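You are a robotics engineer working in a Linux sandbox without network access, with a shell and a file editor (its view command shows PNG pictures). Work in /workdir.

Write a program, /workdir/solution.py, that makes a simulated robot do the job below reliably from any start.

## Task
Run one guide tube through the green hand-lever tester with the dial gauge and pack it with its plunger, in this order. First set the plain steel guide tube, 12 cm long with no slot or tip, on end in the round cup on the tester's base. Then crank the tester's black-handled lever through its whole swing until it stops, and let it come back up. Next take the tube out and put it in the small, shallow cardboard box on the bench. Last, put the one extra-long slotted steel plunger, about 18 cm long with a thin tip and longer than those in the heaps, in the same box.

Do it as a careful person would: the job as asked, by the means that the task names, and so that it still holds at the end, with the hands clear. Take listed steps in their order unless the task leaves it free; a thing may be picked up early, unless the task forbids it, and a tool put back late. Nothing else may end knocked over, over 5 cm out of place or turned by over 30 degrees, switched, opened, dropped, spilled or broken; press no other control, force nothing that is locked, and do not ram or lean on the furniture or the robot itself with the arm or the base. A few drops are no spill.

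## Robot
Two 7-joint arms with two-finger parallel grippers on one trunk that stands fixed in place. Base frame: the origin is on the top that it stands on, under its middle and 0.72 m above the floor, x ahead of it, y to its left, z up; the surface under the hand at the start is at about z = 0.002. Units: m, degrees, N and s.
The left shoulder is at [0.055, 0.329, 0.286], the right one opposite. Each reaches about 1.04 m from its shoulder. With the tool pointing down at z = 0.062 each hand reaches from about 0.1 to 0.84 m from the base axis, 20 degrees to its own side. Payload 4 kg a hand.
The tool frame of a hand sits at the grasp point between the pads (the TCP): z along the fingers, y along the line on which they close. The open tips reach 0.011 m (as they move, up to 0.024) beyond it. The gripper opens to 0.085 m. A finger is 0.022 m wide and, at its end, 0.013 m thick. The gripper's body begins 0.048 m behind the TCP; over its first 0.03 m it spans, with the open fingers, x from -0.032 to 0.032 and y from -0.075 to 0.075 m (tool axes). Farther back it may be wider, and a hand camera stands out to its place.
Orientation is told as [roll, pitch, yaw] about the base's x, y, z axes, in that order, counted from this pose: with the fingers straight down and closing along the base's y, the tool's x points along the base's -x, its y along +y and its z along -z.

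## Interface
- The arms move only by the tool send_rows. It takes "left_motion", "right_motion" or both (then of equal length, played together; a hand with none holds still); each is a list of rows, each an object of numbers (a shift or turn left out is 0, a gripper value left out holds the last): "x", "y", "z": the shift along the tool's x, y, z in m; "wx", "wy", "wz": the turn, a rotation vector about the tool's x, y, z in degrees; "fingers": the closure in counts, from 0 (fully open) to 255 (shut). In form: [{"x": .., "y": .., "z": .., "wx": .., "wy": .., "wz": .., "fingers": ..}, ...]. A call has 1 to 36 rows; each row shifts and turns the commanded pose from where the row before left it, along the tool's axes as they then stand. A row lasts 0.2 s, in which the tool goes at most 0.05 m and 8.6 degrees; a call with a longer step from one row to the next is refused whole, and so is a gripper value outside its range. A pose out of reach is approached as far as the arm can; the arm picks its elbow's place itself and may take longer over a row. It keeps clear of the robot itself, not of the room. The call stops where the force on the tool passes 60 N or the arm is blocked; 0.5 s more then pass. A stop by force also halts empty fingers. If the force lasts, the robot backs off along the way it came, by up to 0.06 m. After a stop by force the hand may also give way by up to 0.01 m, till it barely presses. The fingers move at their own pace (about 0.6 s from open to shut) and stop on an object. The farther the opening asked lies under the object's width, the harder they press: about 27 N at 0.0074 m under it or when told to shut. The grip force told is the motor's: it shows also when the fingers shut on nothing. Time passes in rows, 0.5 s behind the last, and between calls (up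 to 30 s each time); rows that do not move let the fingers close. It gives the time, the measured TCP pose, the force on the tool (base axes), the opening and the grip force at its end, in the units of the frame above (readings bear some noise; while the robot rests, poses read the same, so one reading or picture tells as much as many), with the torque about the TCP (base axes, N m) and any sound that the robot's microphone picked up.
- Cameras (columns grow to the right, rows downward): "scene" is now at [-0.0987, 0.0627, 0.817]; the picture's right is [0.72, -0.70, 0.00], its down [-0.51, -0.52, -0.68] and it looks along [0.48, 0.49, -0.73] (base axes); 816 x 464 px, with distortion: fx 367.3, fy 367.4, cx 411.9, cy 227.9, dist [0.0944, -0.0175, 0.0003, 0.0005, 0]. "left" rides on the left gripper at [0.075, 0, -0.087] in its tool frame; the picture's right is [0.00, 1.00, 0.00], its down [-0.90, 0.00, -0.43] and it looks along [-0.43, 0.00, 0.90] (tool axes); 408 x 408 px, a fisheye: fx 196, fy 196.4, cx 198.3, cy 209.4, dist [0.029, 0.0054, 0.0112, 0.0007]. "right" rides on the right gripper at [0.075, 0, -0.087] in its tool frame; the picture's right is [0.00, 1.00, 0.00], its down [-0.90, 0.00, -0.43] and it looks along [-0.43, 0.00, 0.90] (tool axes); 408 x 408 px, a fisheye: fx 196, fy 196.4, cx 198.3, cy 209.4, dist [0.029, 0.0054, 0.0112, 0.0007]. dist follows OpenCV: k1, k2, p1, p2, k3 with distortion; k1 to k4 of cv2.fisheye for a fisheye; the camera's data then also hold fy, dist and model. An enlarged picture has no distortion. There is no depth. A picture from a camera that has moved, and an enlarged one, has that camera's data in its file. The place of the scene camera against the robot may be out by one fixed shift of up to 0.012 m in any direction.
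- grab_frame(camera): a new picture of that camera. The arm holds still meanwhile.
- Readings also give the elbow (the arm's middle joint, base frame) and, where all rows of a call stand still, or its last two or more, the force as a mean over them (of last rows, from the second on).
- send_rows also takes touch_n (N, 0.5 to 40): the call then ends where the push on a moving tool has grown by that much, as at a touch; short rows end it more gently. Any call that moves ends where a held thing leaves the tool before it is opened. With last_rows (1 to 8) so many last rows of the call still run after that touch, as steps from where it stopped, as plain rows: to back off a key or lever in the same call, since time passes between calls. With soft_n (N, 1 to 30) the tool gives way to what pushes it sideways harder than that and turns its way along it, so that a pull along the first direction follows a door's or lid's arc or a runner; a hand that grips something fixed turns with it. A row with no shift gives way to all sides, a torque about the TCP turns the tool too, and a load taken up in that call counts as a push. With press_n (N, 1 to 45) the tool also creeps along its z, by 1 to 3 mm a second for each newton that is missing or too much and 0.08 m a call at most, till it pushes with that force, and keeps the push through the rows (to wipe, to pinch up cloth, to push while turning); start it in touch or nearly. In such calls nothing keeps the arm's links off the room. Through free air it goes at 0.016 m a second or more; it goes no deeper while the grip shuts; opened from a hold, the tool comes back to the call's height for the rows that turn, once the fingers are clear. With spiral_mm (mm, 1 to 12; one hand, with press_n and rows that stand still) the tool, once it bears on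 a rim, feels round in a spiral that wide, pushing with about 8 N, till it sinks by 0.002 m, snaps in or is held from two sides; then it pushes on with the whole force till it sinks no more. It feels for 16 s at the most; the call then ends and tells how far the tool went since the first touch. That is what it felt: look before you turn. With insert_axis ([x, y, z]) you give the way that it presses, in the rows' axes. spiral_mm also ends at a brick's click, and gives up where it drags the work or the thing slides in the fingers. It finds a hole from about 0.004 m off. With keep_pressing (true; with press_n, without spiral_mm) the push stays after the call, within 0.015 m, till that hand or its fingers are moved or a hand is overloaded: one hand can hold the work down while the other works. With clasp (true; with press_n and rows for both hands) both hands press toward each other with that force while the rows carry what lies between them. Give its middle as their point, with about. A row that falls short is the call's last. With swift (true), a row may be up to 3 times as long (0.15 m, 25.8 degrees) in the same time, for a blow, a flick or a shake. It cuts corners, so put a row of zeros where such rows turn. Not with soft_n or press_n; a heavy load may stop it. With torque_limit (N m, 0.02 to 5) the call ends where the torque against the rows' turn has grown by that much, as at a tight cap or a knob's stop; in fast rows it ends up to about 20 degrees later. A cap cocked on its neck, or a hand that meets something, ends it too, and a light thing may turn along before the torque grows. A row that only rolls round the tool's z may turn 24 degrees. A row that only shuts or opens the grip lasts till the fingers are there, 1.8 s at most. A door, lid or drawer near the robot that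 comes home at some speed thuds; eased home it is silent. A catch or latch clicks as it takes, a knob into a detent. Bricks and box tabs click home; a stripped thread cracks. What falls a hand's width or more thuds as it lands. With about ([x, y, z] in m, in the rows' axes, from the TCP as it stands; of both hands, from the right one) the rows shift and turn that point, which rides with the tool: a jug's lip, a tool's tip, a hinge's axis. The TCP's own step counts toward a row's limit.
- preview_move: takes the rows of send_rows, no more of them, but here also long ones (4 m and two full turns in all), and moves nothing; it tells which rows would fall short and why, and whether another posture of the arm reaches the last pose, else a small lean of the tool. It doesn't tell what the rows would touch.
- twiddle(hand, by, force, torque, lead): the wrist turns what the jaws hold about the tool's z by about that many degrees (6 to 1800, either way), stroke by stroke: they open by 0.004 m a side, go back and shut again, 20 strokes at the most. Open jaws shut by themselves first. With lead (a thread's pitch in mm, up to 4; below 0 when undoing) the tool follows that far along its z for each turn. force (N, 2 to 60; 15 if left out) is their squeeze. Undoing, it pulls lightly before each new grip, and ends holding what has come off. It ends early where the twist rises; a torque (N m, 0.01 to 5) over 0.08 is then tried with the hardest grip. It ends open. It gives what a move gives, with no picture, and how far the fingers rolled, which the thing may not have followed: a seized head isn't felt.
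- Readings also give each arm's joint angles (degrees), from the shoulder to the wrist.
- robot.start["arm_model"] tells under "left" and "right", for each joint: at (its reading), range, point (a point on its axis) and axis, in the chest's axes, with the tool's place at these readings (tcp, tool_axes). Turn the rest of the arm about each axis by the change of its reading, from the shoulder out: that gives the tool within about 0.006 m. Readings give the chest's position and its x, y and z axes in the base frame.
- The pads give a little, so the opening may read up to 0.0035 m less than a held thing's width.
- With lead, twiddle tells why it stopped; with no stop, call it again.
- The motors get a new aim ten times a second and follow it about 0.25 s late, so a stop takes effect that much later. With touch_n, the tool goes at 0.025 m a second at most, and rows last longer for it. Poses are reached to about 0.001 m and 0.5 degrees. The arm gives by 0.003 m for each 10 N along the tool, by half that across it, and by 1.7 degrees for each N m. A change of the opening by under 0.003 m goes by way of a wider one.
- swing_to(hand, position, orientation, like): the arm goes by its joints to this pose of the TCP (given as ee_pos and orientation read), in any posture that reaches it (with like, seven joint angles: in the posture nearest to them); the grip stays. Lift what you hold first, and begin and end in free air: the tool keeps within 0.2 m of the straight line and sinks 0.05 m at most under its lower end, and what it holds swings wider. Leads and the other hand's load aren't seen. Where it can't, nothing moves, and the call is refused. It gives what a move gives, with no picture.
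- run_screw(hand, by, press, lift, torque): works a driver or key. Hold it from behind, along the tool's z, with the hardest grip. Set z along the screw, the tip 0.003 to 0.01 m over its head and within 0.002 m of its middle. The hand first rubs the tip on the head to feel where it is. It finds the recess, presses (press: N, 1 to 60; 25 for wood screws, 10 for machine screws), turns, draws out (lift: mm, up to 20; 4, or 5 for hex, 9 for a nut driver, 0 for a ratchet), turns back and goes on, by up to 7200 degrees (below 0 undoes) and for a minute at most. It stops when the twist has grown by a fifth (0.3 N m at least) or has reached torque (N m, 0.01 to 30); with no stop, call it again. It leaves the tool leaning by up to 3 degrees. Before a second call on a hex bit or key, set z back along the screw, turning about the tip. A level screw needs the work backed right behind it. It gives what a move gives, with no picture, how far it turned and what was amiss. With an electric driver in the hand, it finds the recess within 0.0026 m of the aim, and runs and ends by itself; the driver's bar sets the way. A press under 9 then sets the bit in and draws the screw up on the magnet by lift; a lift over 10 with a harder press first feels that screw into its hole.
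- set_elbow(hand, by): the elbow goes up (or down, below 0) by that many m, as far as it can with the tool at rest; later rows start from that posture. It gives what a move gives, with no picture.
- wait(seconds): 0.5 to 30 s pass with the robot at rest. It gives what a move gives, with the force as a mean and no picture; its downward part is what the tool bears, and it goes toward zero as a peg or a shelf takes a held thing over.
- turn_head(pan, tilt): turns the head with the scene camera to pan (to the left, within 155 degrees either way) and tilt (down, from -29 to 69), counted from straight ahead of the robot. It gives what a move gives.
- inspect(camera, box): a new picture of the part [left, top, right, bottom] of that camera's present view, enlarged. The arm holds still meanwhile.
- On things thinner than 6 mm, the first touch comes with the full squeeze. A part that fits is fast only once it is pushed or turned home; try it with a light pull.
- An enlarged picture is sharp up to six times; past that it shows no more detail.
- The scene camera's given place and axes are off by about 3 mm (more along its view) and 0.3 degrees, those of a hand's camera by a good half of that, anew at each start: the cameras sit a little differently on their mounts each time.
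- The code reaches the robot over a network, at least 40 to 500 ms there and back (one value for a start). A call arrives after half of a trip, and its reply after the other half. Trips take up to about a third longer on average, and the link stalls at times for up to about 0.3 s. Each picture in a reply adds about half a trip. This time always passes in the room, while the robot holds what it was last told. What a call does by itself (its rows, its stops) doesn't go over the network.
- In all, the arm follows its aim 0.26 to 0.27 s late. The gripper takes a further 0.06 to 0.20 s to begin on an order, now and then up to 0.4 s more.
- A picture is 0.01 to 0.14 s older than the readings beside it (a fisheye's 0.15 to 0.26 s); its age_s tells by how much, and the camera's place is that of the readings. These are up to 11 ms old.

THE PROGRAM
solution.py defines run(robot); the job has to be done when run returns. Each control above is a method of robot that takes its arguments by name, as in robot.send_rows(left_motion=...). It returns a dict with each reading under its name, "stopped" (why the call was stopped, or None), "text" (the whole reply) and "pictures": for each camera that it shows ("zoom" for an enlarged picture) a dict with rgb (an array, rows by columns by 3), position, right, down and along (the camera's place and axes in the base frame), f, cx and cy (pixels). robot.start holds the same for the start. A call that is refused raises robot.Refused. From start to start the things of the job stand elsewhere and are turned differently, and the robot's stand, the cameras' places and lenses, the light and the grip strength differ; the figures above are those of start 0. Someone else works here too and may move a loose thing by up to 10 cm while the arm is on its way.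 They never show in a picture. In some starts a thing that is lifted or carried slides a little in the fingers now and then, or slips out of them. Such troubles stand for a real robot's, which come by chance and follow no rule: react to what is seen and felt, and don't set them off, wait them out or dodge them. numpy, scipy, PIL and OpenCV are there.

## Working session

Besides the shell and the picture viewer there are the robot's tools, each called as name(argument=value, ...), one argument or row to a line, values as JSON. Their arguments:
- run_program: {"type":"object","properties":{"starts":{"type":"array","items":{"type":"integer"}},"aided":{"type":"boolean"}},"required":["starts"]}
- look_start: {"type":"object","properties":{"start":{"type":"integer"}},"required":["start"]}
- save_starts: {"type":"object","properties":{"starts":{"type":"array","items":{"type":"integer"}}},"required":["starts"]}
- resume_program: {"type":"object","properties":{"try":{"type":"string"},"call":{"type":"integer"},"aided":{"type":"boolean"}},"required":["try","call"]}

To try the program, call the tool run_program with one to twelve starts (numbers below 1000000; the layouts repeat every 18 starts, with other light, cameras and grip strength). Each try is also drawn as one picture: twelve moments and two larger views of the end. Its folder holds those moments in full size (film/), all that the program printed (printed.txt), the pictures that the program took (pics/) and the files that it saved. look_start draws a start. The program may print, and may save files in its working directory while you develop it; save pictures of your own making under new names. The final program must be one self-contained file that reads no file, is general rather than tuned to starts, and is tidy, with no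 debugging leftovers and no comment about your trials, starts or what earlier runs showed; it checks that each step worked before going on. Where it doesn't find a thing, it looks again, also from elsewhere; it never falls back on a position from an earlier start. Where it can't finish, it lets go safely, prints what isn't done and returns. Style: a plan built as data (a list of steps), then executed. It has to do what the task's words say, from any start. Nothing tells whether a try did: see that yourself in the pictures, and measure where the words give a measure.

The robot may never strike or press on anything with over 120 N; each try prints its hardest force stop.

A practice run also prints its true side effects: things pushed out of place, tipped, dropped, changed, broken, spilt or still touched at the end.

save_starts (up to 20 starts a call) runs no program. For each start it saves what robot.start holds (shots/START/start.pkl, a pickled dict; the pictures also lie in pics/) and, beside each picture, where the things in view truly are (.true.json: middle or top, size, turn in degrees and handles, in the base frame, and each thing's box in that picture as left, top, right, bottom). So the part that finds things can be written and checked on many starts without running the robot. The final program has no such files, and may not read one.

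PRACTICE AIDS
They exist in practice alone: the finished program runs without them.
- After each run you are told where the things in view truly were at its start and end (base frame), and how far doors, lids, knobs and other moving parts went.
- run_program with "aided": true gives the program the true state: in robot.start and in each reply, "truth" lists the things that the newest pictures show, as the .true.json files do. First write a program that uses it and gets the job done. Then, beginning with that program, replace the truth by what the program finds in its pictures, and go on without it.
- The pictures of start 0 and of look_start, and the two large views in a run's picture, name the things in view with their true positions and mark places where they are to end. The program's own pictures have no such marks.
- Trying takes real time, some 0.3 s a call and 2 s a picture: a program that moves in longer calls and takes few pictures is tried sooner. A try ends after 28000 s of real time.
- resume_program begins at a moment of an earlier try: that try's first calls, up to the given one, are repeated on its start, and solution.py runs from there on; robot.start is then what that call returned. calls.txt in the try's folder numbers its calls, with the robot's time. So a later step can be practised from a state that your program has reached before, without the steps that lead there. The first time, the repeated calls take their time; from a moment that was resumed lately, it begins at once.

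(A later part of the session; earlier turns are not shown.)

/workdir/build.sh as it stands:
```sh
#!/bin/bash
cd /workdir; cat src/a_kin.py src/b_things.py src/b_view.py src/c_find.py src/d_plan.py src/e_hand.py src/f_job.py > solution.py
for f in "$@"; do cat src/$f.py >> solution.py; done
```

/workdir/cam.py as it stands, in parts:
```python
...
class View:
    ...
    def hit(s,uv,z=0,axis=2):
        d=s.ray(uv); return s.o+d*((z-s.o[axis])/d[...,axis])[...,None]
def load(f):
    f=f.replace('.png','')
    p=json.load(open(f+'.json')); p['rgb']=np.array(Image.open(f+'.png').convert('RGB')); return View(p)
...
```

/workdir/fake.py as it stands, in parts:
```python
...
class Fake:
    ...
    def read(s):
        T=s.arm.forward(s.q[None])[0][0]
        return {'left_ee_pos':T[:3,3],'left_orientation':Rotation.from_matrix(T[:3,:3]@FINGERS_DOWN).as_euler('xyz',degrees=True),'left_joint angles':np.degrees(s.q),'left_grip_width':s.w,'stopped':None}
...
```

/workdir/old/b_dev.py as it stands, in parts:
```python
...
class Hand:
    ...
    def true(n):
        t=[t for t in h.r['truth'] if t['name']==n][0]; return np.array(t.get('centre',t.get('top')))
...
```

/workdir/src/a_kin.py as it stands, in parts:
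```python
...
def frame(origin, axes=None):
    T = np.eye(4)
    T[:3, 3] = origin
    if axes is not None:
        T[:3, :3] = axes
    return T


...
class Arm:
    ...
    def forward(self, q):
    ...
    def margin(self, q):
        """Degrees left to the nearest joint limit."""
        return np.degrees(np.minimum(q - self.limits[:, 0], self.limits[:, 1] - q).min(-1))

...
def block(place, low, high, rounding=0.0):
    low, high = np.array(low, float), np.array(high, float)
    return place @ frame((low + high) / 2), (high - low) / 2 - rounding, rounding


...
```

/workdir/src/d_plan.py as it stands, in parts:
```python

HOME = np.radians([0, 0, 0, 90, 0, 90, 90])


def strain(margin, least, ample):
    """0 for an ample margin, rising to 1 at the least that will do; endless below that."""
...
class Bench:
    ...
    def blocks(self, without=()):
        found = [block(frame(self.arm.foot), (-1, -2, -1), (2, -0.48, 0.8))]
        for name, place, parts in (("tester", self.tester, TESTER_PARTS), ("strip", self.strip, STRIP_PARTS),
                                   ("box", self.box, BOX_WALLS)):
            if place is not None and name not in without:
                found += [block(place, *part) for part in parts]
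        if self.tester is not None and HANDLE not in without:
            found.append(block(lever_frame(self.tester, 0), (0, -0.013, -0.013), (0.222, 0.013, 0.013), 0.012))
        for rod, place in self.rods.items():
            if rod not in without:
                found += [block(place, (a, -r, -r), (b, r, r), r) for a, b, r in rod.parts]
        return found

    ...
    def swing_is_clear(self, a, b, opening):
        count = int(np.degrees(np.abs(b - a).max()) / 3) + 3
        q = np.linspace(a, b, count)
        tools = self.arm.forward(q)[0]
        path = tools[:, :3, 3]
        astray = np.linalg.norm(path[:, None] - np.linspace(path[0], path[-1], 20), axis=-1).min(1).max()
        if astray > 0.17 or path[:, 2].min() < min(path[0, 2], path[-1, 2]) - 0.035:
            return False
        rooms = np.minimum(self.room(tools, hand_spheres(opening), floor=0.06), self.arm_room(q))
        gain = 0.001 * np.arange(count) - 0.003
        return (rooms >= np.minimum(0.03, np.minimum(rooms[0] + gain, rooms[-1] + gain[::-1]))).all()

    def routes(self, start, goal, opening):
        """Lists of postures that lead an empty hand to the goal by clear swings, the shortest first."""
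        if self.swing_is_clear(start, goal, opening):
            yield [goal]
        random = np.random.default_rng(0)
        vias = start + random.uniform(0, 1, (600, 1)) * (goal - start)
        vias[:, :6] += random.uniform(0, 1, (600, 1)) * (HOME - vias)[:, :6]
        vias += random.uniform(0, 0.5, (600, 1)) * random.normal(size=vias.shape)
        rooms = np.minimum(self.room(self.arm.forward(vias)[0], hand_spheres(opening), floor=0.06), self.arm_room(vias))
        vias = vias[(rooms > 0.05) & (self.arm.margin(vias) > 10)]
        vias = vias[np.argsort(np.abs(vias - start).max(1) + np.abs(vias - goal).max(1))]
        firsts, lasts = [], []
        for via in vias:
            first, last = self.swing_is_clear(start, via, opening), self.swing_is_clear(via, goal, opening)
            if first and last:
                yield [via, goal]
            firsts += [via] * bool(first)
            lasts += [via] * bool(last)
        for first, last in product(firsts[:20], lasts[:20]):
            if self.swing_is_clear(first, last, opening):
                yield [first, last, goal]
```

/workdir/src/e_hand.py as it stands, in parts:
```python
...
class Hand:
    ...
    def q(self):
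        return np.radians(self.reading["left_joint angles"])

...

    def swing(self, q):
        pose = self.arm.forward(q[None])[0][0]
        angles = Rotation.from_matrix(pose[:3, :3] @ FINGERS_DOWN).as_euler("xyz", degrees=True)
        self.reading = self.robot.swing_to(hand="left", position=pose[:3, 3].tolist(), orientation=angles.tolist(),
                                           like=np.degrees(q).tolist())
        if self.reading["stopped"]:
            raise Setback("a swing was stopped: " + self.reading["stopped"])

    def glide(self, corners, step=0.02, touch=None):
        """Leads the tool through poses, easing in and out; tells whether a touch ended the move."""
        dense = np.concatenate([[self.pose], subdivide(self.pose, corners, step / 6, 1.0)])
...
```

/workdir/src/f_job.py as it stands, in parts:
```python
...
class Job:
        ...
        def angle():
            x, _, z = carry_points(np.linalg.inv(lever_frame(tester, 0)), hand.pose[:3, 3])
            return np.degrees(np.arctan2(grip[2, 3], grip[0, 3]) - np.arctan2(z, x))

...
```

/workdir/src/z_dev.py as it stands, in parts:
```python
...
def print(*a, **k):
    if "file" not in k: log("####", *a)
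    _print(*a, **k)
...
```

```bash
cd /workdir; cat runs/006_start2/solution.py | tail -75; grep -n "" runs/006_start2/printed.txt | tail -30 | cut -c1-200; python3 -c "
import pickle,numpy as np
s=pickle.load(open('shots/2/start.pkl','rb')); print(np.array(s['arm_model']['left']['range']))"
```

```text
    h=Hand(robot); arm=h.arm
    def true(n):
        t=[t for t in h.r['truth'] if t['name']==n][0]; return np.array(t.get('centre',t.get('top')))
    h.note(h.r)
    cup=true("tester's cup")
    h.swing(np.radians([0,0,0,91,0,89,91.]))
    robot.grab_frame(camera='left')
    tube=true('guide tube')
    G=rod_grasp(tube*[1,1,0]+[0.022,0,0.0278],heading(180),20,0,1)
    h.swing(h.nearest(shifted(G,UP*.09),[-18,48,-42,118,33,46,135]))
    h.grip(0.045)
    robot.grab_frame(camera='left')
    tube=true('guide tube')
    G=rod_grasp(tube*[1,1,0]+[0.022,0,0.0278],heading(180),20,0,1)
    h.glide([shifted(G,UP*.02)])
    h.glide([G],step=0.004,touch_n=4)
    robot.grab_frame(camera='left')
    h.grip(0)
    if h.r['left_grip_width']<0.008: return
    G=h.pose; ends=carry_points(np.linalg.inv(G),[tube+[-.059,0,0],tube+[.059,0,0]])
    def seen():
        robot.grab_frame(camera='left'); h.zoom([120,80,280,320])
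        return h.r['left_grip_width']>0.008
    h.glide([shifted(G,UP*.06)])
    if not seen(): return
    az=115
    Rc=tool_axes(0,-70,az)
    def at(p): return frame(p-Rc@ends[0],Rc)
    over=at(cup*[1,1,0]+UP*.08); stage=shifted(over,-.1*heading(az))
    h.glide([frame((cup[0]+.02,cup[1]-.22,.15),tool_axes(0,-20,70))])
    if not seen(): return
    h.glide([stage])
    if not seen(): return
    h.glide([over])
    if not seen(): return
    h.glide([at(cup+UP*.012)],step=0.01,touch_n=4)
    h.glide([at(cup-UP*.006)],step=0.001,touch_n=2.5)
    h.grip(0.03); h.grip(0.06)
    D=h.pose
    h.glide([shifted(D,-.1*heading(az)+UP*.06)])
    robot.grab_frame(camera='left'); h.zoom([130,80,270,240])
    h.glide([shifted(D,-.05*heading(az)),D])
    h.grip(0)
    h.glide([over])
    h.glide([stage])
    if not seen(): return
    h.glide([frame((cup[0]+.1,cup[1]-.17,.2),tool_axes(0,-20,150))])
    if not seen(): return
    b=true('pack box')
    h.glide([frame((b[0],b[1],.13),tool_axes(0,20,180))])
    if not seen(): return
    b=true('pack box')
    h.glide([frame((b[0]-.02,b[1],.06),tool_axes(0,20,180))])
    if not seen(): return
    h.glide([frame((b[0]-.02,b[1],.03),tool_axes(0,20,180))],step=0.003,touch_n=3)
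    h.grip(0.03)
    h.glide([frame((b[0]-.02,b[1],.2),tool_axes(0,10,180))])
    robot.grab_frame(camera='left')
    h.swing(np.radians([0,0,0,91,0,89,91.]))
    p=true('long plunger')
    G=rod_grasp(p*[1,1,0]+[0,-.05,0.029],heading(90),40,0,1)
    h.swing(h.nearest(shifted(G,-G[:3,2]*.09),[30,60,-45,130,45,60,140]))
    robot.grab_frame(camera='left')
    p=true('long plunger')
    G=rod_grasp(p*[1,1,0]+[0,-.05,0.029],heading(90),40,0,1)
    h.grip(0.04)
    h.glide([shifted(G,-G[:3,2]*.02)])
    h.glide([G],step=0.004,touch_n=4)
    h.grip(0)
    h.glide([shifted(G,-G[:3,2]*.06)])
    if not seen(): return
    h.glide([shifted(G,[.12,0,.08])])
    if not seen(): return
    h.glide([shifted(G,[.25,0.05,.14])])
    if not seen(): return
29:       guide tube ([0.311, 0.636, 0.098], -95.0, 180) in tool [ 0.0137 -0.0005  0.0268]
30:glide 53.6 [0.3198, 0.6169, 0.1603] [0.1, -70.1, 114.9] w 0.0142 23.5 None {}
31:       guide tube ([0.311, 0.635, 0.138], -95.0, 180) in tool [0.0141 0.0003 0.0265]
32:glide 55.8 [0.3617, 0.5247, 0.161] [0.1, -70.1, 114.8] w 0.0142 23.8 None {}
33:       guide tube ([0.353, 0.543, 0.139], -98.0, 180) in tool [0.0138 0.0002 0.0265]
34:glide 59.7 [0.4101, 0.4656, 0.2006] [0.1, -19.9, 150.1] w 0.0142 23.8 None {}
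35:       guide tube ([0.413, 0.464, 0.17], -75.0, 130) in tool [ 0.0135 -0.0001  0.0276]
36:glide 63.2 [0.5724, 0.4517, 0.1299] [0.0, 20.4, 179.8] w 0.0142 24.0 None {}
37:       guide tube ([0.595, 0.452, 0.109], -90.0, 90) in tool [ 0.0139 -0.0004  0.0275]
38:glide 65.5 [0.5512, 0.4517, 0.0603] [0.1, 19.6, -179.8] w 0.0142 23.6 None {}
39:       guide tube ([0.573, 0.452, 0.04], -89.0, 91) in tool [ 0.0137 -0.0003  0.0264]
40:glide 69.0 [0.5523, 0.4517, 0.0316] [0.0, 20.3, -179.8] w 0.0142 23.7 stopped in row 14 (left hand): the force on the tool changed by as much as was asked; the commanded pose now lies on the row's 
41:       guide tube ([0.575, 0.452, 0.011], -90.0, 90) in tool [ 0.0141 -0.0002  0.0272]
42:grip 70.2 [0.5523, 0.4516, 0.0315] [0.0, 20.3, -179.8] w 0.0298 0.0 None {}
43:       guide tube ([0.574, 0.454, 0.011], -90.0, 90) in tool [ 0.0132 -0.0023  0.0268]
44:       pack box ([0.572, 0.453, 0.004], -163.0, None) in tool [ 0.0089 -0.0013  0.0326]
45:glide 73.1 [0.5525, 0.4525, 0.201] [0.1, 10.1, 179.9] w 0.0298 0.0 None {}
46:swing 78.2 [0.3741, 0.3282, 0.392] [-0.3, 0.0, 89.1] w 0.0298 0.1 None {}
47:swing 81.9 [0.1798, 0.2358, 0.0981] [-0.1, 40.0, -90.0] w 0.0298 0.1 None {}
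48:grip 83.0 [0.1798, 0.2357, 0.098] [-0.1, 40.0, -90.1] w 0.0399 0.0 None {}
49:glide 85.0 [0.1795, 0.28, 0.0445] [-0.1, 40.0, -90.1] w 0.0399 0.1 None {}
50:glide 87.7 [0.1807, 0.2922, 0.0292] [-0.1, 40.0, -90.1] w 0.0399 0.1 None {}
51:grip 88.9 [0.1807, 0.2922, 0.0293] [0.0, 40.0, -90.1] w 0.0204 24.1 None {}
52:       long plunger ([0.181, 0.343, 0.01], -180.0, 90) in tool [0.0265 0.0002 0.0474]
53:glide 91.0 [0.18, 0.2546, 0.073] [-0.1, 39.9, -90.1] w 0.0204 24.2 None {}
54:       long plunger ([0.18, 0.305, 0.054], -170.0, 90) in tool [ 0.0265 -0.      0.0469]
55:glide 93.9 [0.2991, 0.2936, 0.1122] [0.2, 40.2, -89.9] w 0.0204 23.7 None {}
56:       long plunger ([0.299, 0.344, 0.093], 117.0, 90) in tool [ 0.0261 -0.0002  0.0472]
57:glide 96.2 [0.4061, 0.3341, 0.1564] [0.3, 40.1, -89.6] w 0.0204 24.0 None {'left hand out of reach, approached as far as the arm can': 'row 7 (row 7: joint 6, 7 at its end (1 is at the shoulder); s
58:       long plunger ([0.406, 0.385, 0.137], 119.0, 90) in tool [0.0264 0.     0.0476]
[[-175.  175.]
 [-126.  126.]
 [-175.  175.]
 [   2.  145.]
 [-175.  175.]
 [-117.  117.]
 [-175.  175.]]
```

```bash
cd /workdir; python3 -c "
from cam import *
v=View(json.load(open('start0/pics/000_scene.json')))
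print(v.hit([185,320],-0.72), v.hit([330,170],-0.72), v.hit([230,343],0), v.hit([461,184],0), v.hit([550,83],-.72), v.hit([816,168],-.72))
import pickle
from dev import *
a=Arm(pickle.load(open('shots/2/start.pkl','rb')),'left'); print(a.upper,a.fore,a.wrist,a.shoulder,a.foot)
print(json.load(open('shots/2/pics/000_scene.true.json')).keys(), [t['name'] for t in json.load(open('shots/2/pics/000_scene.true.json'))['things']])
"
```

```text
[-0.22800165  1.39193159 -0.72      ] [ 0.87472055  1.836202   -0.72      ] [-0.12072124  0.63893677  0.        ] [0.69232111 0.63340139 0.        ] [ 2.94609731  1.46992514 -0.72      ] [ 3.02140733 -0.29147408 -0.72      ]
0.4207923583635514 0.31429769966894905 0.3095000193196009 [0.06   0.3299 0.2857] [0.06   0.3299 0.    ]
dict_keys(['time_s', 'things']) ['guide tube', "tester's cup", 'tester lever', 'pack box', 'long plunger', 'tester ram', 'small striker', 'small striker', 'slotted plunger', 'slotted plunger', 'slotted plunger', 'slotted plunger', 'wide chrome muzzle', 'small striker', 'thin tube', 'slotted plunger']
```

```bash
cd /workdir; python3 - <<'EOF'
import re
def sub(f,a,b,n=1):
    s=open(f).read(); assert s.count(a)>=1,(f,a); open(f,'w').write(s.replace(a,b) if n==0 else s.replace(a,b,n))
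sub('src/a_kin.py','''        """Degrees left to the nearest joint limit."""
        return np.degrees(np.minimum(q - self.limits[:, 0], self.limits[:, 1] - q).min(-1))''',
'''        """Degrees left to the nearest joint limit; the elbow's count more, as the tool's pose fixes its angle."""
        return np.degrees(np.minimum(q - self.limits[:, 0], self.limits[:, 1] - q) * [1, 1, 1, 3, 1, 1, 1]).min(-1)''')
sub('src/d_plan.py','''        path = tools[:, :3, 3]
        astray = np.linalg.norm(path[:, None] - np.linspace(path[0], path[-1], 20), axis=-1).min(1).max()
        if astray > 0.17 or path[:, 2].min() < min(path[0, 2], path[-1, 2]) - 0.035:
            return False
''','')
sub('src/d_plan.py','''        found = [block(frame(self.arm.foot), (-1, -2, -1), (2, -0.48, 0.8))]
''','''        found = [block(frame(self.arm.foot), *part) for part in KEEP_OUT]
''')
sub('src/d_plan.py','''HOME = np.radians([0, 0, 0, 90, 0, 90, 90])
''','''HOME = np.radians([0, 0, 0, 90, 0, 90, 90])
# Cuboids around the arm's foot that the hand stays out of: the other arm's side, the trunk's, and off the bench.
KEEP_OUT = [((-2, -2, -1), (2, -0.48, 2)), ((-2, -2, -1), (-0.12, 2, 2)), ((-2, 0.7, -1), (2, 2, 2))]
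''')
sub('src/e_hand.py','''    def swing(self, q):
        pose = self.arm.forward(q[None])[0][0]
''','''    def swing(self, q):
        """Goes straight by the joints, in legs over which the tool stays near a straight line."""
        poses = self.arm.forward(np.linspace(self.q, q, 20))[0]
        path, pose = poses[:, :3, 3], poses[-1]
        astray = np.linalg.norm(path[:, None] - np.linspace(path[0], path[-1], 40), axis=-1).min(1).max()
        if astray > 0.15 or path[:, 2].min() < min(path[0, 2], path[-1, 2]) - 0.035:
            self.swing((self.q + q) / 2)
            self.swing(q)
            return
''')
EOF
(python3 fake.py q 0 1 2 3 4 5 6 7 8 > /tmp/f1.txt 2>&1 &  python3 fake.py q 9 10 11 12 13 14 15 16 17 > /tmp/f2.txt 2>&1; wait); cat /tmp/f1.txt /tmp/f2.txt | grep -v "guide tube\|bearing" | cut -c1-150
```

```text
start 0
  grip long plunger ('tilt 20 back 0', [0.18, 0.243, 0.01, 90.0, 0.0], [91.0, 22.0, 38.0, 140.0, -3.0, 38.0, -141.0]) 0.6s
  robot time 196 cpu 13 margin 6 [[0.022, 0.024, 0.003, 168.0, -0.0], [-0.001, -0.001, 0.006, 152.0, 0.0]]
start 1
  SETBACK the box is nowhere to be seen
  robot time 94 cpu 14 margin 20 [[-0.228, -0.286, 0.098, 43.0, -90.0], [0.059, -0.426, 0.01, 178.0, 0.0]]
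start 2
  grip long plunger None 0.1s
  grip long plunger ('tilt 40 back 0', [0.18, 0.343, 0.01, 90.0, 0.0], [20.0, 52.0, -63.0, 140.0, -134.0, -73.0, -38.0]) 0.2s
  SETBACK there is no clear way for the arm
  robot time 164 cpu 18 margin 18 [[0.022, -0.024, 0.003, -168.0, 0.0], [0.407, -0.01, 0.01, -107.0, 0.0]]
start 3
  grip long plunger ('tilt 40 back 0', [0.18, 0.293, 0.01, 90.0, 0.0], [33.0, 43.0, -47.0, 132.0, -142.0, -67.0, -24.0]) 0.5s
  SETBACK there is no clear way for the arm
  robot time 163 cpu 17 margin 23 [[-0.022, 0.024, 0.003, 12.0, 0.0], [-0.416, -0.114, 0.01, 107.0, 0.0]]
start 4
  SETBACK the box is nowhere to be seen
  robot time 90 cpu 14 margin 23 [[-0.331, -0.168, 0.098, -14.0, -90.0], [-0.138, -0.423, 0.01, 151.0, 0.0]]
start 5
  grip long plunger ('tilt 30 back 0', [0.23, 0.293, 0.01, 90.0, 0.0], [77.0, 28.0, 31.0, 136.0, 9.0, 42.0, -144.0]) 0.6s
  robot time 202 cpu 15 margin 21 [[0.022, 0.024, 0.003, 168.0, 0.0], [0.001, -0.001, 0.006, 28.0, -0.0]]
start 6
  grip long plunger ('tilt 30 back 0', [0.18, 0.293, 0.01, 90.0, 0.0], [38.0, 29.0, -32.0, 139.0, -148.0, -51.0, -8.0]) 0.4s
  SETBACK there is no clear way for the arm
  robot time 167 cpu 14 margin 21 [[0.022, 0.024, 0.003, 168.0, 0.0], [0.012, 0.418, 0.01, -8.0, 0.0]]
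start 7
  SETBACK the box is nowhere to be seen
  robot time 95 cpu 13 margin 23 [[-0.352, 0.092, 0.098, -53.0, -90.0], [-0.363, -0.228, 0.01, 112.0, 0.0]]
start 8
  grip long plunger None 0.3s
  grip long plunger ('tilt 40 back 0', [0.18, 0.293, 0.01, 90.0, 0.0], [33.0, 43.0, -47.0, 132.0, -142.0, -67.0, -24.0]) 0.4s
  SETBACK there is no clear way for the arm
  robot time 170 cpu 14 margin 23 [[-0.022, 0.024, 0.003, 12.0, 0.0], [-0.409, -0.059, 0.01, 79.0, 0.0]]
start 9
  SETBACK the box is nowhere to be seen
  robot time 93 cpu 15 margin 22 [[-0.378, -0.222, 0.098, -2.0, -90.0], [-0.137, -0.432, 0.01, 163.0, 0.0]]
start 10
  SETBACK the box is nowhere to be seen
  robot time 95 cpu 13 margin 23 [[-0.124, 0.345, 0.098, -106.0, -90.0], [-0.386, 0.162, 0.01, 59.0, 0.0]]
start 11
  grip long plunger ('tilt 40 back 0', [0.18, 0.293, 0.01, 90.0, 0.0], [33.0, 43.0, -47.0, 132.0, -142.0, -67.0, -24.0]) 0.4s
  SETBACK there is no clear way for the arm
  robot time 167 cpu 22 margin 23 [[-0.022, 0.024, 0.003, 12.0, 0.0], [-0.439, -0.119, 0.01, 96.0, 0.0]]
start 12
  grip long plunger ('tilt 40 back 0', [0.18, 0.293, 0.01, 90.0, 0.0], [33.0, 43.0, -47.0, 132.0, -142.0, -67.0, -24.0]) 0.6s
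  SETBACK there is no clear way for the arm
  robot time 169 cpu 24 margin 21 [[0.022, 0.024, 0.003, 168.0, 0.0], [-0.275, 0.347, 0.01, 27.0, 0.0]]
start 13
  grip long plunger ('tilt 30 back 0', [0.23, 0.293, 0.01, 90.0, 0.0], [16.0, 38.0, -53.0, 134.0, -135.0, -64.0, -15.0]) 0.5s
  SETBACK there is no clear way for the arm
  robot time 157 cpu 13 margin 21 [[-0.022, -0.024, 0.003, -12.0, -0.0], [0.343, -0.206, 0.01, -130.0, 0.0]]
start 14
  grip long plunger ('tilt 40 back 0', [0.18, 0.343, 0.01, 90.0, 0.0], [28.0, 42.0, -48.0, 140.0, -138.0, -63.0, -27.0]) 0.2s
  SETBACK there is no clear way for the arm
  robot time 161 cpu 17 margin 19 [[0.022, 0.024, 0.003, 168.0, 0.0], [-0.339, 0.291, 0.01, 36.0, 0.0]]
start 15
  grip long plunger ('tilt 30 back 0', [0.23, 0.293, 0.01, 90.0, 0.0], [16.0, 38.0, -53.0, 134.0, -135.0, -64.0, -15.0]) 0.6s
  SETBACK there is no clear way for the arm
  robot time 152 cpu 16 margin 24 [[0.022, -0.024, 0.003, -168.0, 0.0], [-0.255, 0.351, 0.01, 33.0, 0.0]]
start 16
  grip long plunger ('tilt 40 back 0', [0.18, 0.293, 0.01, 90.0, 0.0], [34.0, 44.0, -47.0, 132.0, -142.0, -67.0, -24.0]) 0.4s
  SETBACK there is no clear way for the arm
  robot time 163 cpu 20 margin 23 [[0.022, -0.024, 0.003, -168.0, -0.0], [0.436, 0.048, 0.01, -80.0, 0.0]]
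start 17
  grip long plunger ('tilt 30 back 0', [0.18, 0.293, 0.01, 90.0, 0.0], [38.0, 29.0, -32.0, 139.0, -148.0, -51.0, -8.0]) 0.4s
  SETBACK there is no clear way for the arm
  robot time 169 cpu 19 margin 21 [[0.022, 0.024, 0.003, 168.0, 0.0], [-0.104, 0.445, 0.01, 7.0, 0.0]]
```

```bash
cd /workdir; cat > edit.py <<'EOF'
def sub(f,a,b,n=1):
    f='/workdir/src/'+f; s=open(f).read(); assert s.count(a)>=1,(f,a); open(f,'w').write(s.replace(a,b) if n==0 else s.replace(a,b,n))
EOF
python3 - <<'EOF'
from edit import sub
sub('d_plan.py','''        vias[:, :6] += random.uniform(0, 1, (600, 1)) * (HOME - vias)[:, :6]
''','''        vias[:, 1:4] += random.uniform(0, 1.3, (600, 1)) * (HOME - vias)[:, 1:4]
''')
sub('d_plan.py','''        vias = start + random.uniform(0, 1, (600, 1)) * (goal - start)
''','''        vias = start + np.clip(random.uniform(-0.2, 1.2, (600, 1)), 0, 1) * (goal - start)
''')
sub('d_plan.py','''((-2, -2, -1), (-0.12, 2, 2)), ''','''((-2, -2, -1), (-0.1, -0.15, 2)), ''')
EOF
(python3 fake.py q 0 1 2 3 4 5 6 7 8 > /tmp/f1.txt 2>&1 &  python3 fake.py q 9 10 11 12 13 14 15 16 17 > /tmp/f2.txt 2>&1; wait); cat /tmp/f1.txt /tmp/f2.txt | grep -v "guide tube\|bearing" | cut -c1-130 | sed 's/\[\[.*//'
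```

```text
start 0
  grip long plunger ('tilt 20 back 0', [0.18, 0.243, 0.01, 90.0, 0.0], [91.0, 22.0, 38.0, 140.0, -3.0, 38.0, -141.0]) 0.6s
  robot time 196 cpu 15 margin 6 
start 1
  grip long plunger ('tilt 40 back 0', [0.23, 0.343, 0.01, 90.0, 0.0], [53.0, 32.0, 0.0, 137.0, -149.0, -49.0, 9.0]) 0.7s
  robot time 200 cpu 17 margin 5 
start 2
  grip long plunger None 0.1s
  grip long plunger ('tilt 40 back 0', [0.18, 0.343, 0.01, 90.0, 0.0], [20.0, 52.0, -63.0, 140.0, -134.0, -73.0, -38.0]) 0.2s
  grip long plunger ('tilt 20 back 0', [0.33, 0.36, 0.002, 90.0, -0.0], [47.0, 26.0, 33.0, 134.0, 11.0, 30.0, -116.0]) 1.4s
  robot time 240 cpu 20 margin 12 
start 3
  grip long plunger ('tilt 40 back 0', [0.18, 0.293, 0.01, 90.0, 0.0], [33.0, 43.0, -47.0, 132.0, -142.0, -67.0, -24.0]) 0.4s
  robot time 211 cpu 15 margin 23 
start 4
  grip long plunger ('tilt 20 back 0', [0.23, 0.243, 0.01, 90.0, 0.0], [12.0, 35.0, -57.0, 133.0, -136.0, -57.0, -13.0]) 0.7s
  robot time 189 cpu 10 margin 22 
start 5
  grip long plunger ('tilt 30 back 0', [0.23, 0.293, 0.01, 90.0, 0.0], [77.0, 28.0, 31.0, 136.0, 9.0, 42.0, -144.0]) 0.7s
  robot time 200 cpu 10 margin 21 
start 6
  grip long plunger ('tilt 30 back 0', [0.18, 0.293, 0.01, 90.0, 0.0], [38.0, 29.0, -32.0, 139.0, -148.0, -51.0, -8.0]) 0.5s
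  robot time 211 cpu 15 margin 10 
start 7
  grip long plunger ('tilt 20 back 0', [0.23, 0.243, 0.01, 90.0, 0.0], [80.0, 24.0, 35.0, 135.0, 0.0, 39.0, -136.0]) 0.8s
  robot time 202 cpu 12 margin 21 
start 8
  grip long plunger None 0.3s
  grip long plunger ('tilt 40 back 0', [0.18, 0.293, 0.01, 90.0, 0.0], [33.0, 43.0, -47.0, 132.0, -142.0, -67.0, -24.0]) 0.5s
  grip long plunger ('tilt 10 back 0', [0.33, 0.3, 0.002, 90.0, 0.0], [23.0, 22.0, 0.0, 132.0, 18.0, 31.0, -129.0]) 1.3s
  robot time 244 cpu 21 margin 23 
start 9
  grip long plunger ('tilt 20 back 0', [0.23, 0.243, 0.01, 90.0, 0.0], [12.0, 35.0, -57.0, 133.0, -136.0, -57.0, -13.0]) 0.7s
  robot time 208 cpu 12 margin 7 
start 10
  grip long plunger ('tilt 20 back 0', [0.23, 0.243, 0.01, 90.0, 0.0], [80.0, 24.0, 35.0, 135.0, 0.0, 39.0, -136.0]) 0.7s
  robot time 190 cpu 10 margin 21 
start 11
  grip long plunger ('tilt 40 back 0', [0.18, 0.293, 0.01, 90.0, 0.0], [33.0, 43.0, -47.0, 132.0, -142.0, -67.0, -24.0]) 0.5s
  robot time 213 cpu 15 margin 23 
start 12
  grip long plunger ('tilt 40 back 0', [0.18, 0.293, 0.01, 90.0, 0.0], [33.0, 43.0, -47.0, 132.0, -142.0, -67.0, -24.0]) 0.4s
  robot time 218 cpu 15 margin 21 
start 13
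  grip long plunger ('tilt 30 back 0', [0.23, 0.293, 0.01, 90.0, 0.0], [16.0, 38.0, -53.0, 134.0, -135.0, -64.0, -15.0]) 0.6s
  robot time 200 cpu 11 margin 21 
start 14
  grip long plunger ('tilt 40 back 0', [0.18, 0.343, 0.01, 90.0, 0.0], [20.0, 52.0, -63.0, 140.0, -134.0, -73.0, -38.0]) 0.2s
  robot time 216 cpu 16 margin 12 
start 15
  grip long plunger ('tilt 30 back 0', [0.23, 0.293, 0.01, 90.0, 0.0], [16.0, 38.0, -53.0, 134.0, -135.0, -64.0, -15.0]) 0.7s
  robot time 196 cpu 11 margin 26 
start 16
  grip long plunger ('tilt 40 back 0', [0.18, 0.293, 0.01, 90.0, 0.0], [34.0, 44.0, -47.0, 132.0, -142.0, -67.0, -24.0]) 0.5s
  robot time 209 cpu 16 margin 23 
start 17
  grip long plunger ('tilt 30 back 0', [0.18, 0.293, 0.01, 90.0, 0.0], [38.0, 29.0, -32.0, 139.0, -148.0, -51.0, -8.0]) 0.5s
  robot time 212 cpu 17 margin 11 
```

```bash
cd /workdir; ./build.sh z_dev
```

```text
(no output)
```

run_program(
  starts=[0,4],
  aided=true,
)

```text
start 0: the program ran to its end; ended at 485 s after 197 calls; force stops 0; side effects: none; picture: runs/009_start0/film.png
truly, at the start (base frame, m): guide tube middle [0.291, 0.21, 0.007], turned 90.0 degrees; tester's cup top [0.31, 0.535, 0.039], turned 90.0 degrees; pack box top [0.559, 0.35, 0.004], turned -112.0 degrees; long plunger middle [0.18, 0.243, 0.01], turned -90.0 degrees; tester ram middle [0.31, 0.535, 0.334], slid to -0.0 (shut 0.0, open 0.06); slotted plunger middle [0.341, -0.333, 0.029], turned -85.0 degrees; slotted plunger middle [0.289, -0.295, 0.023], turned 93.0 degrees; slotted plunger middle [0.428, -0.245, 0.028], turned 156.0 degrees; slotted plunger middle [0.393, -0.258, 0.022], turned 70.0 degrees; slotted plunger middle [0.338, -0.322, 0.014], turned -3.0 degrees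; small striker middle [0.404, -0.375, 0.025], turned -49.0 degrees; slotted plunger middle [0.355, -0.264, 0.017], turned 59.0 degrees; slotted plunger middle [0.431, -0.169, 0.038], turned 73.0 degrees; slotted plunger middle [0.333, -0.341, 0.011], turned -98.0 degrees; slotted plunger middle [0.438, -0.289, 0.011], turned 11.0 degrees; small striker middle [0.406, -0.391, 0.008], turned -119.0 degrees
truly, at the end (base frame, m): guide tube middle [0.544, 0.377, 0.011], turned 147.0 degrees; tester's cup top [0.31, 0.535, 0.039], turned 90.0 degrees; pack box top [0.559, 0.35, 0.004], turned -112.0 degrees; long plunger middle [0.18, 0.243, 0.01], turned -90.0 degrees; tester ram middle [0.31, 0.535, 0.334], slid to 0.0 (shut 0.0, open 0.06); tester platen middle [0.31, 0.535, 0.041], slid to -0.0 (shut 0.0, open 0.006); slotted plunger middle [0.341, -0.333, 0.029], turned -85.0 degrees; small packing box middle [0.559, 0.35, 0.025], turned -112.0 degrees; slotted plunger middle [0.289, -0.295, 0.023], turned 93.0 degrees; slotted plunger middle [0.428, -0.245, 0.028], turned 156.0 degrees; slotted plunger middle [0.393, -0.258, 0.022], turned 70.0 degrees; slotted plunger middle [0.338, -0.322, 0.014], turned -3.0 degrees; small striker middle [0.404, -0.375, 0.025], turned -49.0 degrees; slotted plunger middle [0.355, -0.264, 0.017], turned 59.0 degrees; slotted plunger middle [0.431, -0.169, 0.038], turned 73.0 degrees; slotted plunger middle [0.333, -0.341, 0.011], turned -98.0 degrees
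truly, parts that move: tester ram slides from 0 (shut) to 60 (open) mm: -0 at the start, -0 to 57.9 on the way, 0 at the end; tester platen slides from 0 (shut) to 6 (open) mm: -0 at the start, -0 to 0.2 on the way, -0 at the end; punch plunger slides from 0 (shut) to 18 (open) mm: -0 at the start, -0 to -0 on the way, -0 at the end; tester lever turns from 0 (shut) to 80 (open) degrees: -0 at the start, -0 to 79.8 on the way, -0 at the end; gauge needle turns from -3 (shut) to 273 (open) degrees: 0 at the start, 0 to 0 on the way, 0 at the end; spring coils slides from 0 (shut) to 14 (open) mm: 0 at the start, 0 to 0 on the way, 0 at the end
Done: find the tester and its cup
Done: set the guide tube on end in the cup
Done: crank the lever to its stop and let it come back up
put the guide tube in the box: the check failed
put the guide tube in the box: the fingers missed the guide tube
put the guide tube in the box: the hand can't get at the guide tube
put the guide tube in the box: the fingers missed the guide tube
put the guide tube in the box: the hand can't get at the guide tube
Not done: put the guide tube in the box; put the long plunger in the box

start 4: the program ran to its end; ended at 109 s after 50 calls; force stops 0; side effects: tester lever was not taken as far as it goes; picture: runs/009_start4/film.png
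truly, at the start (base frame, m): guide tube middle [0.341, 0.21, 0.007], turned 90.0 degrees; tester's cup top [0.36, 0.535, 0.039], turned 90.0 degrees; tester lever middle [0.303, 0.577, 0.445], turned to -0.0 degrees (shut 0.0, open 80.0); pack box top [0.667, 0.327, 0.004], turned -61.0 degrees; long plunger middle [0.23, 0.243, 0.01], turned -90.0 degrees; tester ram middle [0.36, 0.535, 0.334], slid to -0.0 (shut 0.0, open 0.06); slotted plunger middle [0.391, -0.333, 0.029], turned -85.0 degrees; slotted plunger middle [0.339, -0.295, 0.023], turned 93.0 degrees; slotted plunger middle [0.291, -0.266, 0.024], turned 178.0 degrees; slotted plunger middle [0.443, -0.258, 0.022], turned 70.0 degrees; slotted plunger middle [0.388, -0.322, 0.014], turned -3.0 degrees; slotted plunger middle [0.383, -0.341, 0.011], turned -98.0 degrees; slotted plunger middle [0.357, -0.308, 0.011], turned 93.0 degrees; slotted plunger middle [0.393, -0.426, 0.019], turned 73.0 degrees; slotted plunger middle [0.405, -0.264, 0.017], turned 59.0 degrees; slotted plunger middle [0.342, -0.25, 0.027], turned 75.0 degrees
truly, at the end (base frame, m): guide tube middle [0.359, 0.536, 0.098], turned -94.0 degrees; tester's cup top [0.36, 0.535, 0.039], turned 90.0 degrees; tester lever middle [0.303, 0.577, 0.445], turned to -0.0 degrees (shut 0.0, open 80.0); pack box top [0.667, 0.327, 0.004], turned -61.0 degrees; long plunger middle [0.23, 0.243, 0.01], turned -90.0 degrees; tester ram middle [0.36, 0.535, 0.334], slid to -0.0 (shut 0.0, open 0.06); slotted plunger middle [0.391, -0.333, 0.029], turned -85.0 degrees; slotted plunger middle [0.339, -0.295, 0.023], turned 93.0 degrees; slotted plunger middle [0.291, -0.266, 0.024], turned 178.0 degrees; slotted plunger middle [0.443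, -0.258, 0.022], turned 70.0 degrees; slotted plunger middle [0.383, -0.341, 0.011], turned -98.0 degrees; slotted plunger middle [0.388, -0.322, 0.014], turned -3.0 degrees; slotted plunger middle [0.357, -0.308, 0.011], turned 93.0 degrees; slotted plunger middle [0.393, -0.426, 0.019], turned 73.0 degrees; slotted plunger middle [0.405, -0.264, 0.017], turned 59.0 degrees; slotted plunger middle [0.342, -0.25, 0.027], turned 75.0 degrees
truly, parts that move: tester lever turns from 0 (shut) to 80 (open) degrees: -0 at the start, -0 to -0 on the way, -0 at the end; tester ram slides from 0 (shut) to 60 (open) mm: -0 at the start, -0 to -0 on the way, -0 at the end; tester platen slides from 0 (shut) to 6 (open) mm: -0 at the start, -0 to 0.2 on the way, 0.1 at the end; punch plunger slides from 0 (shut) to 18 (open) mm: -0 at the start, -0 to -0 on the way, -0 at the end
Done: find the tester and its cup
Done: set the guide tube on end in the cup
crank the lever to its stop and let it come back up: the lever's handle isn't where it should be
crank the lever to its stop and let it come back up: the lever's handle isn't where it should be
crank the lever to its stop and let it come back up: the lever's handle isn't where it should be
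crank the lever to its stop and let it come back up: the lever's handle isn't where it should be
crank the lever to its stop and let it come back up: the lever's handle isn't where it should be
Not done: crank the lever to its stop and let it come back up; put the guide tube in the box; put the long plunger in the box
```

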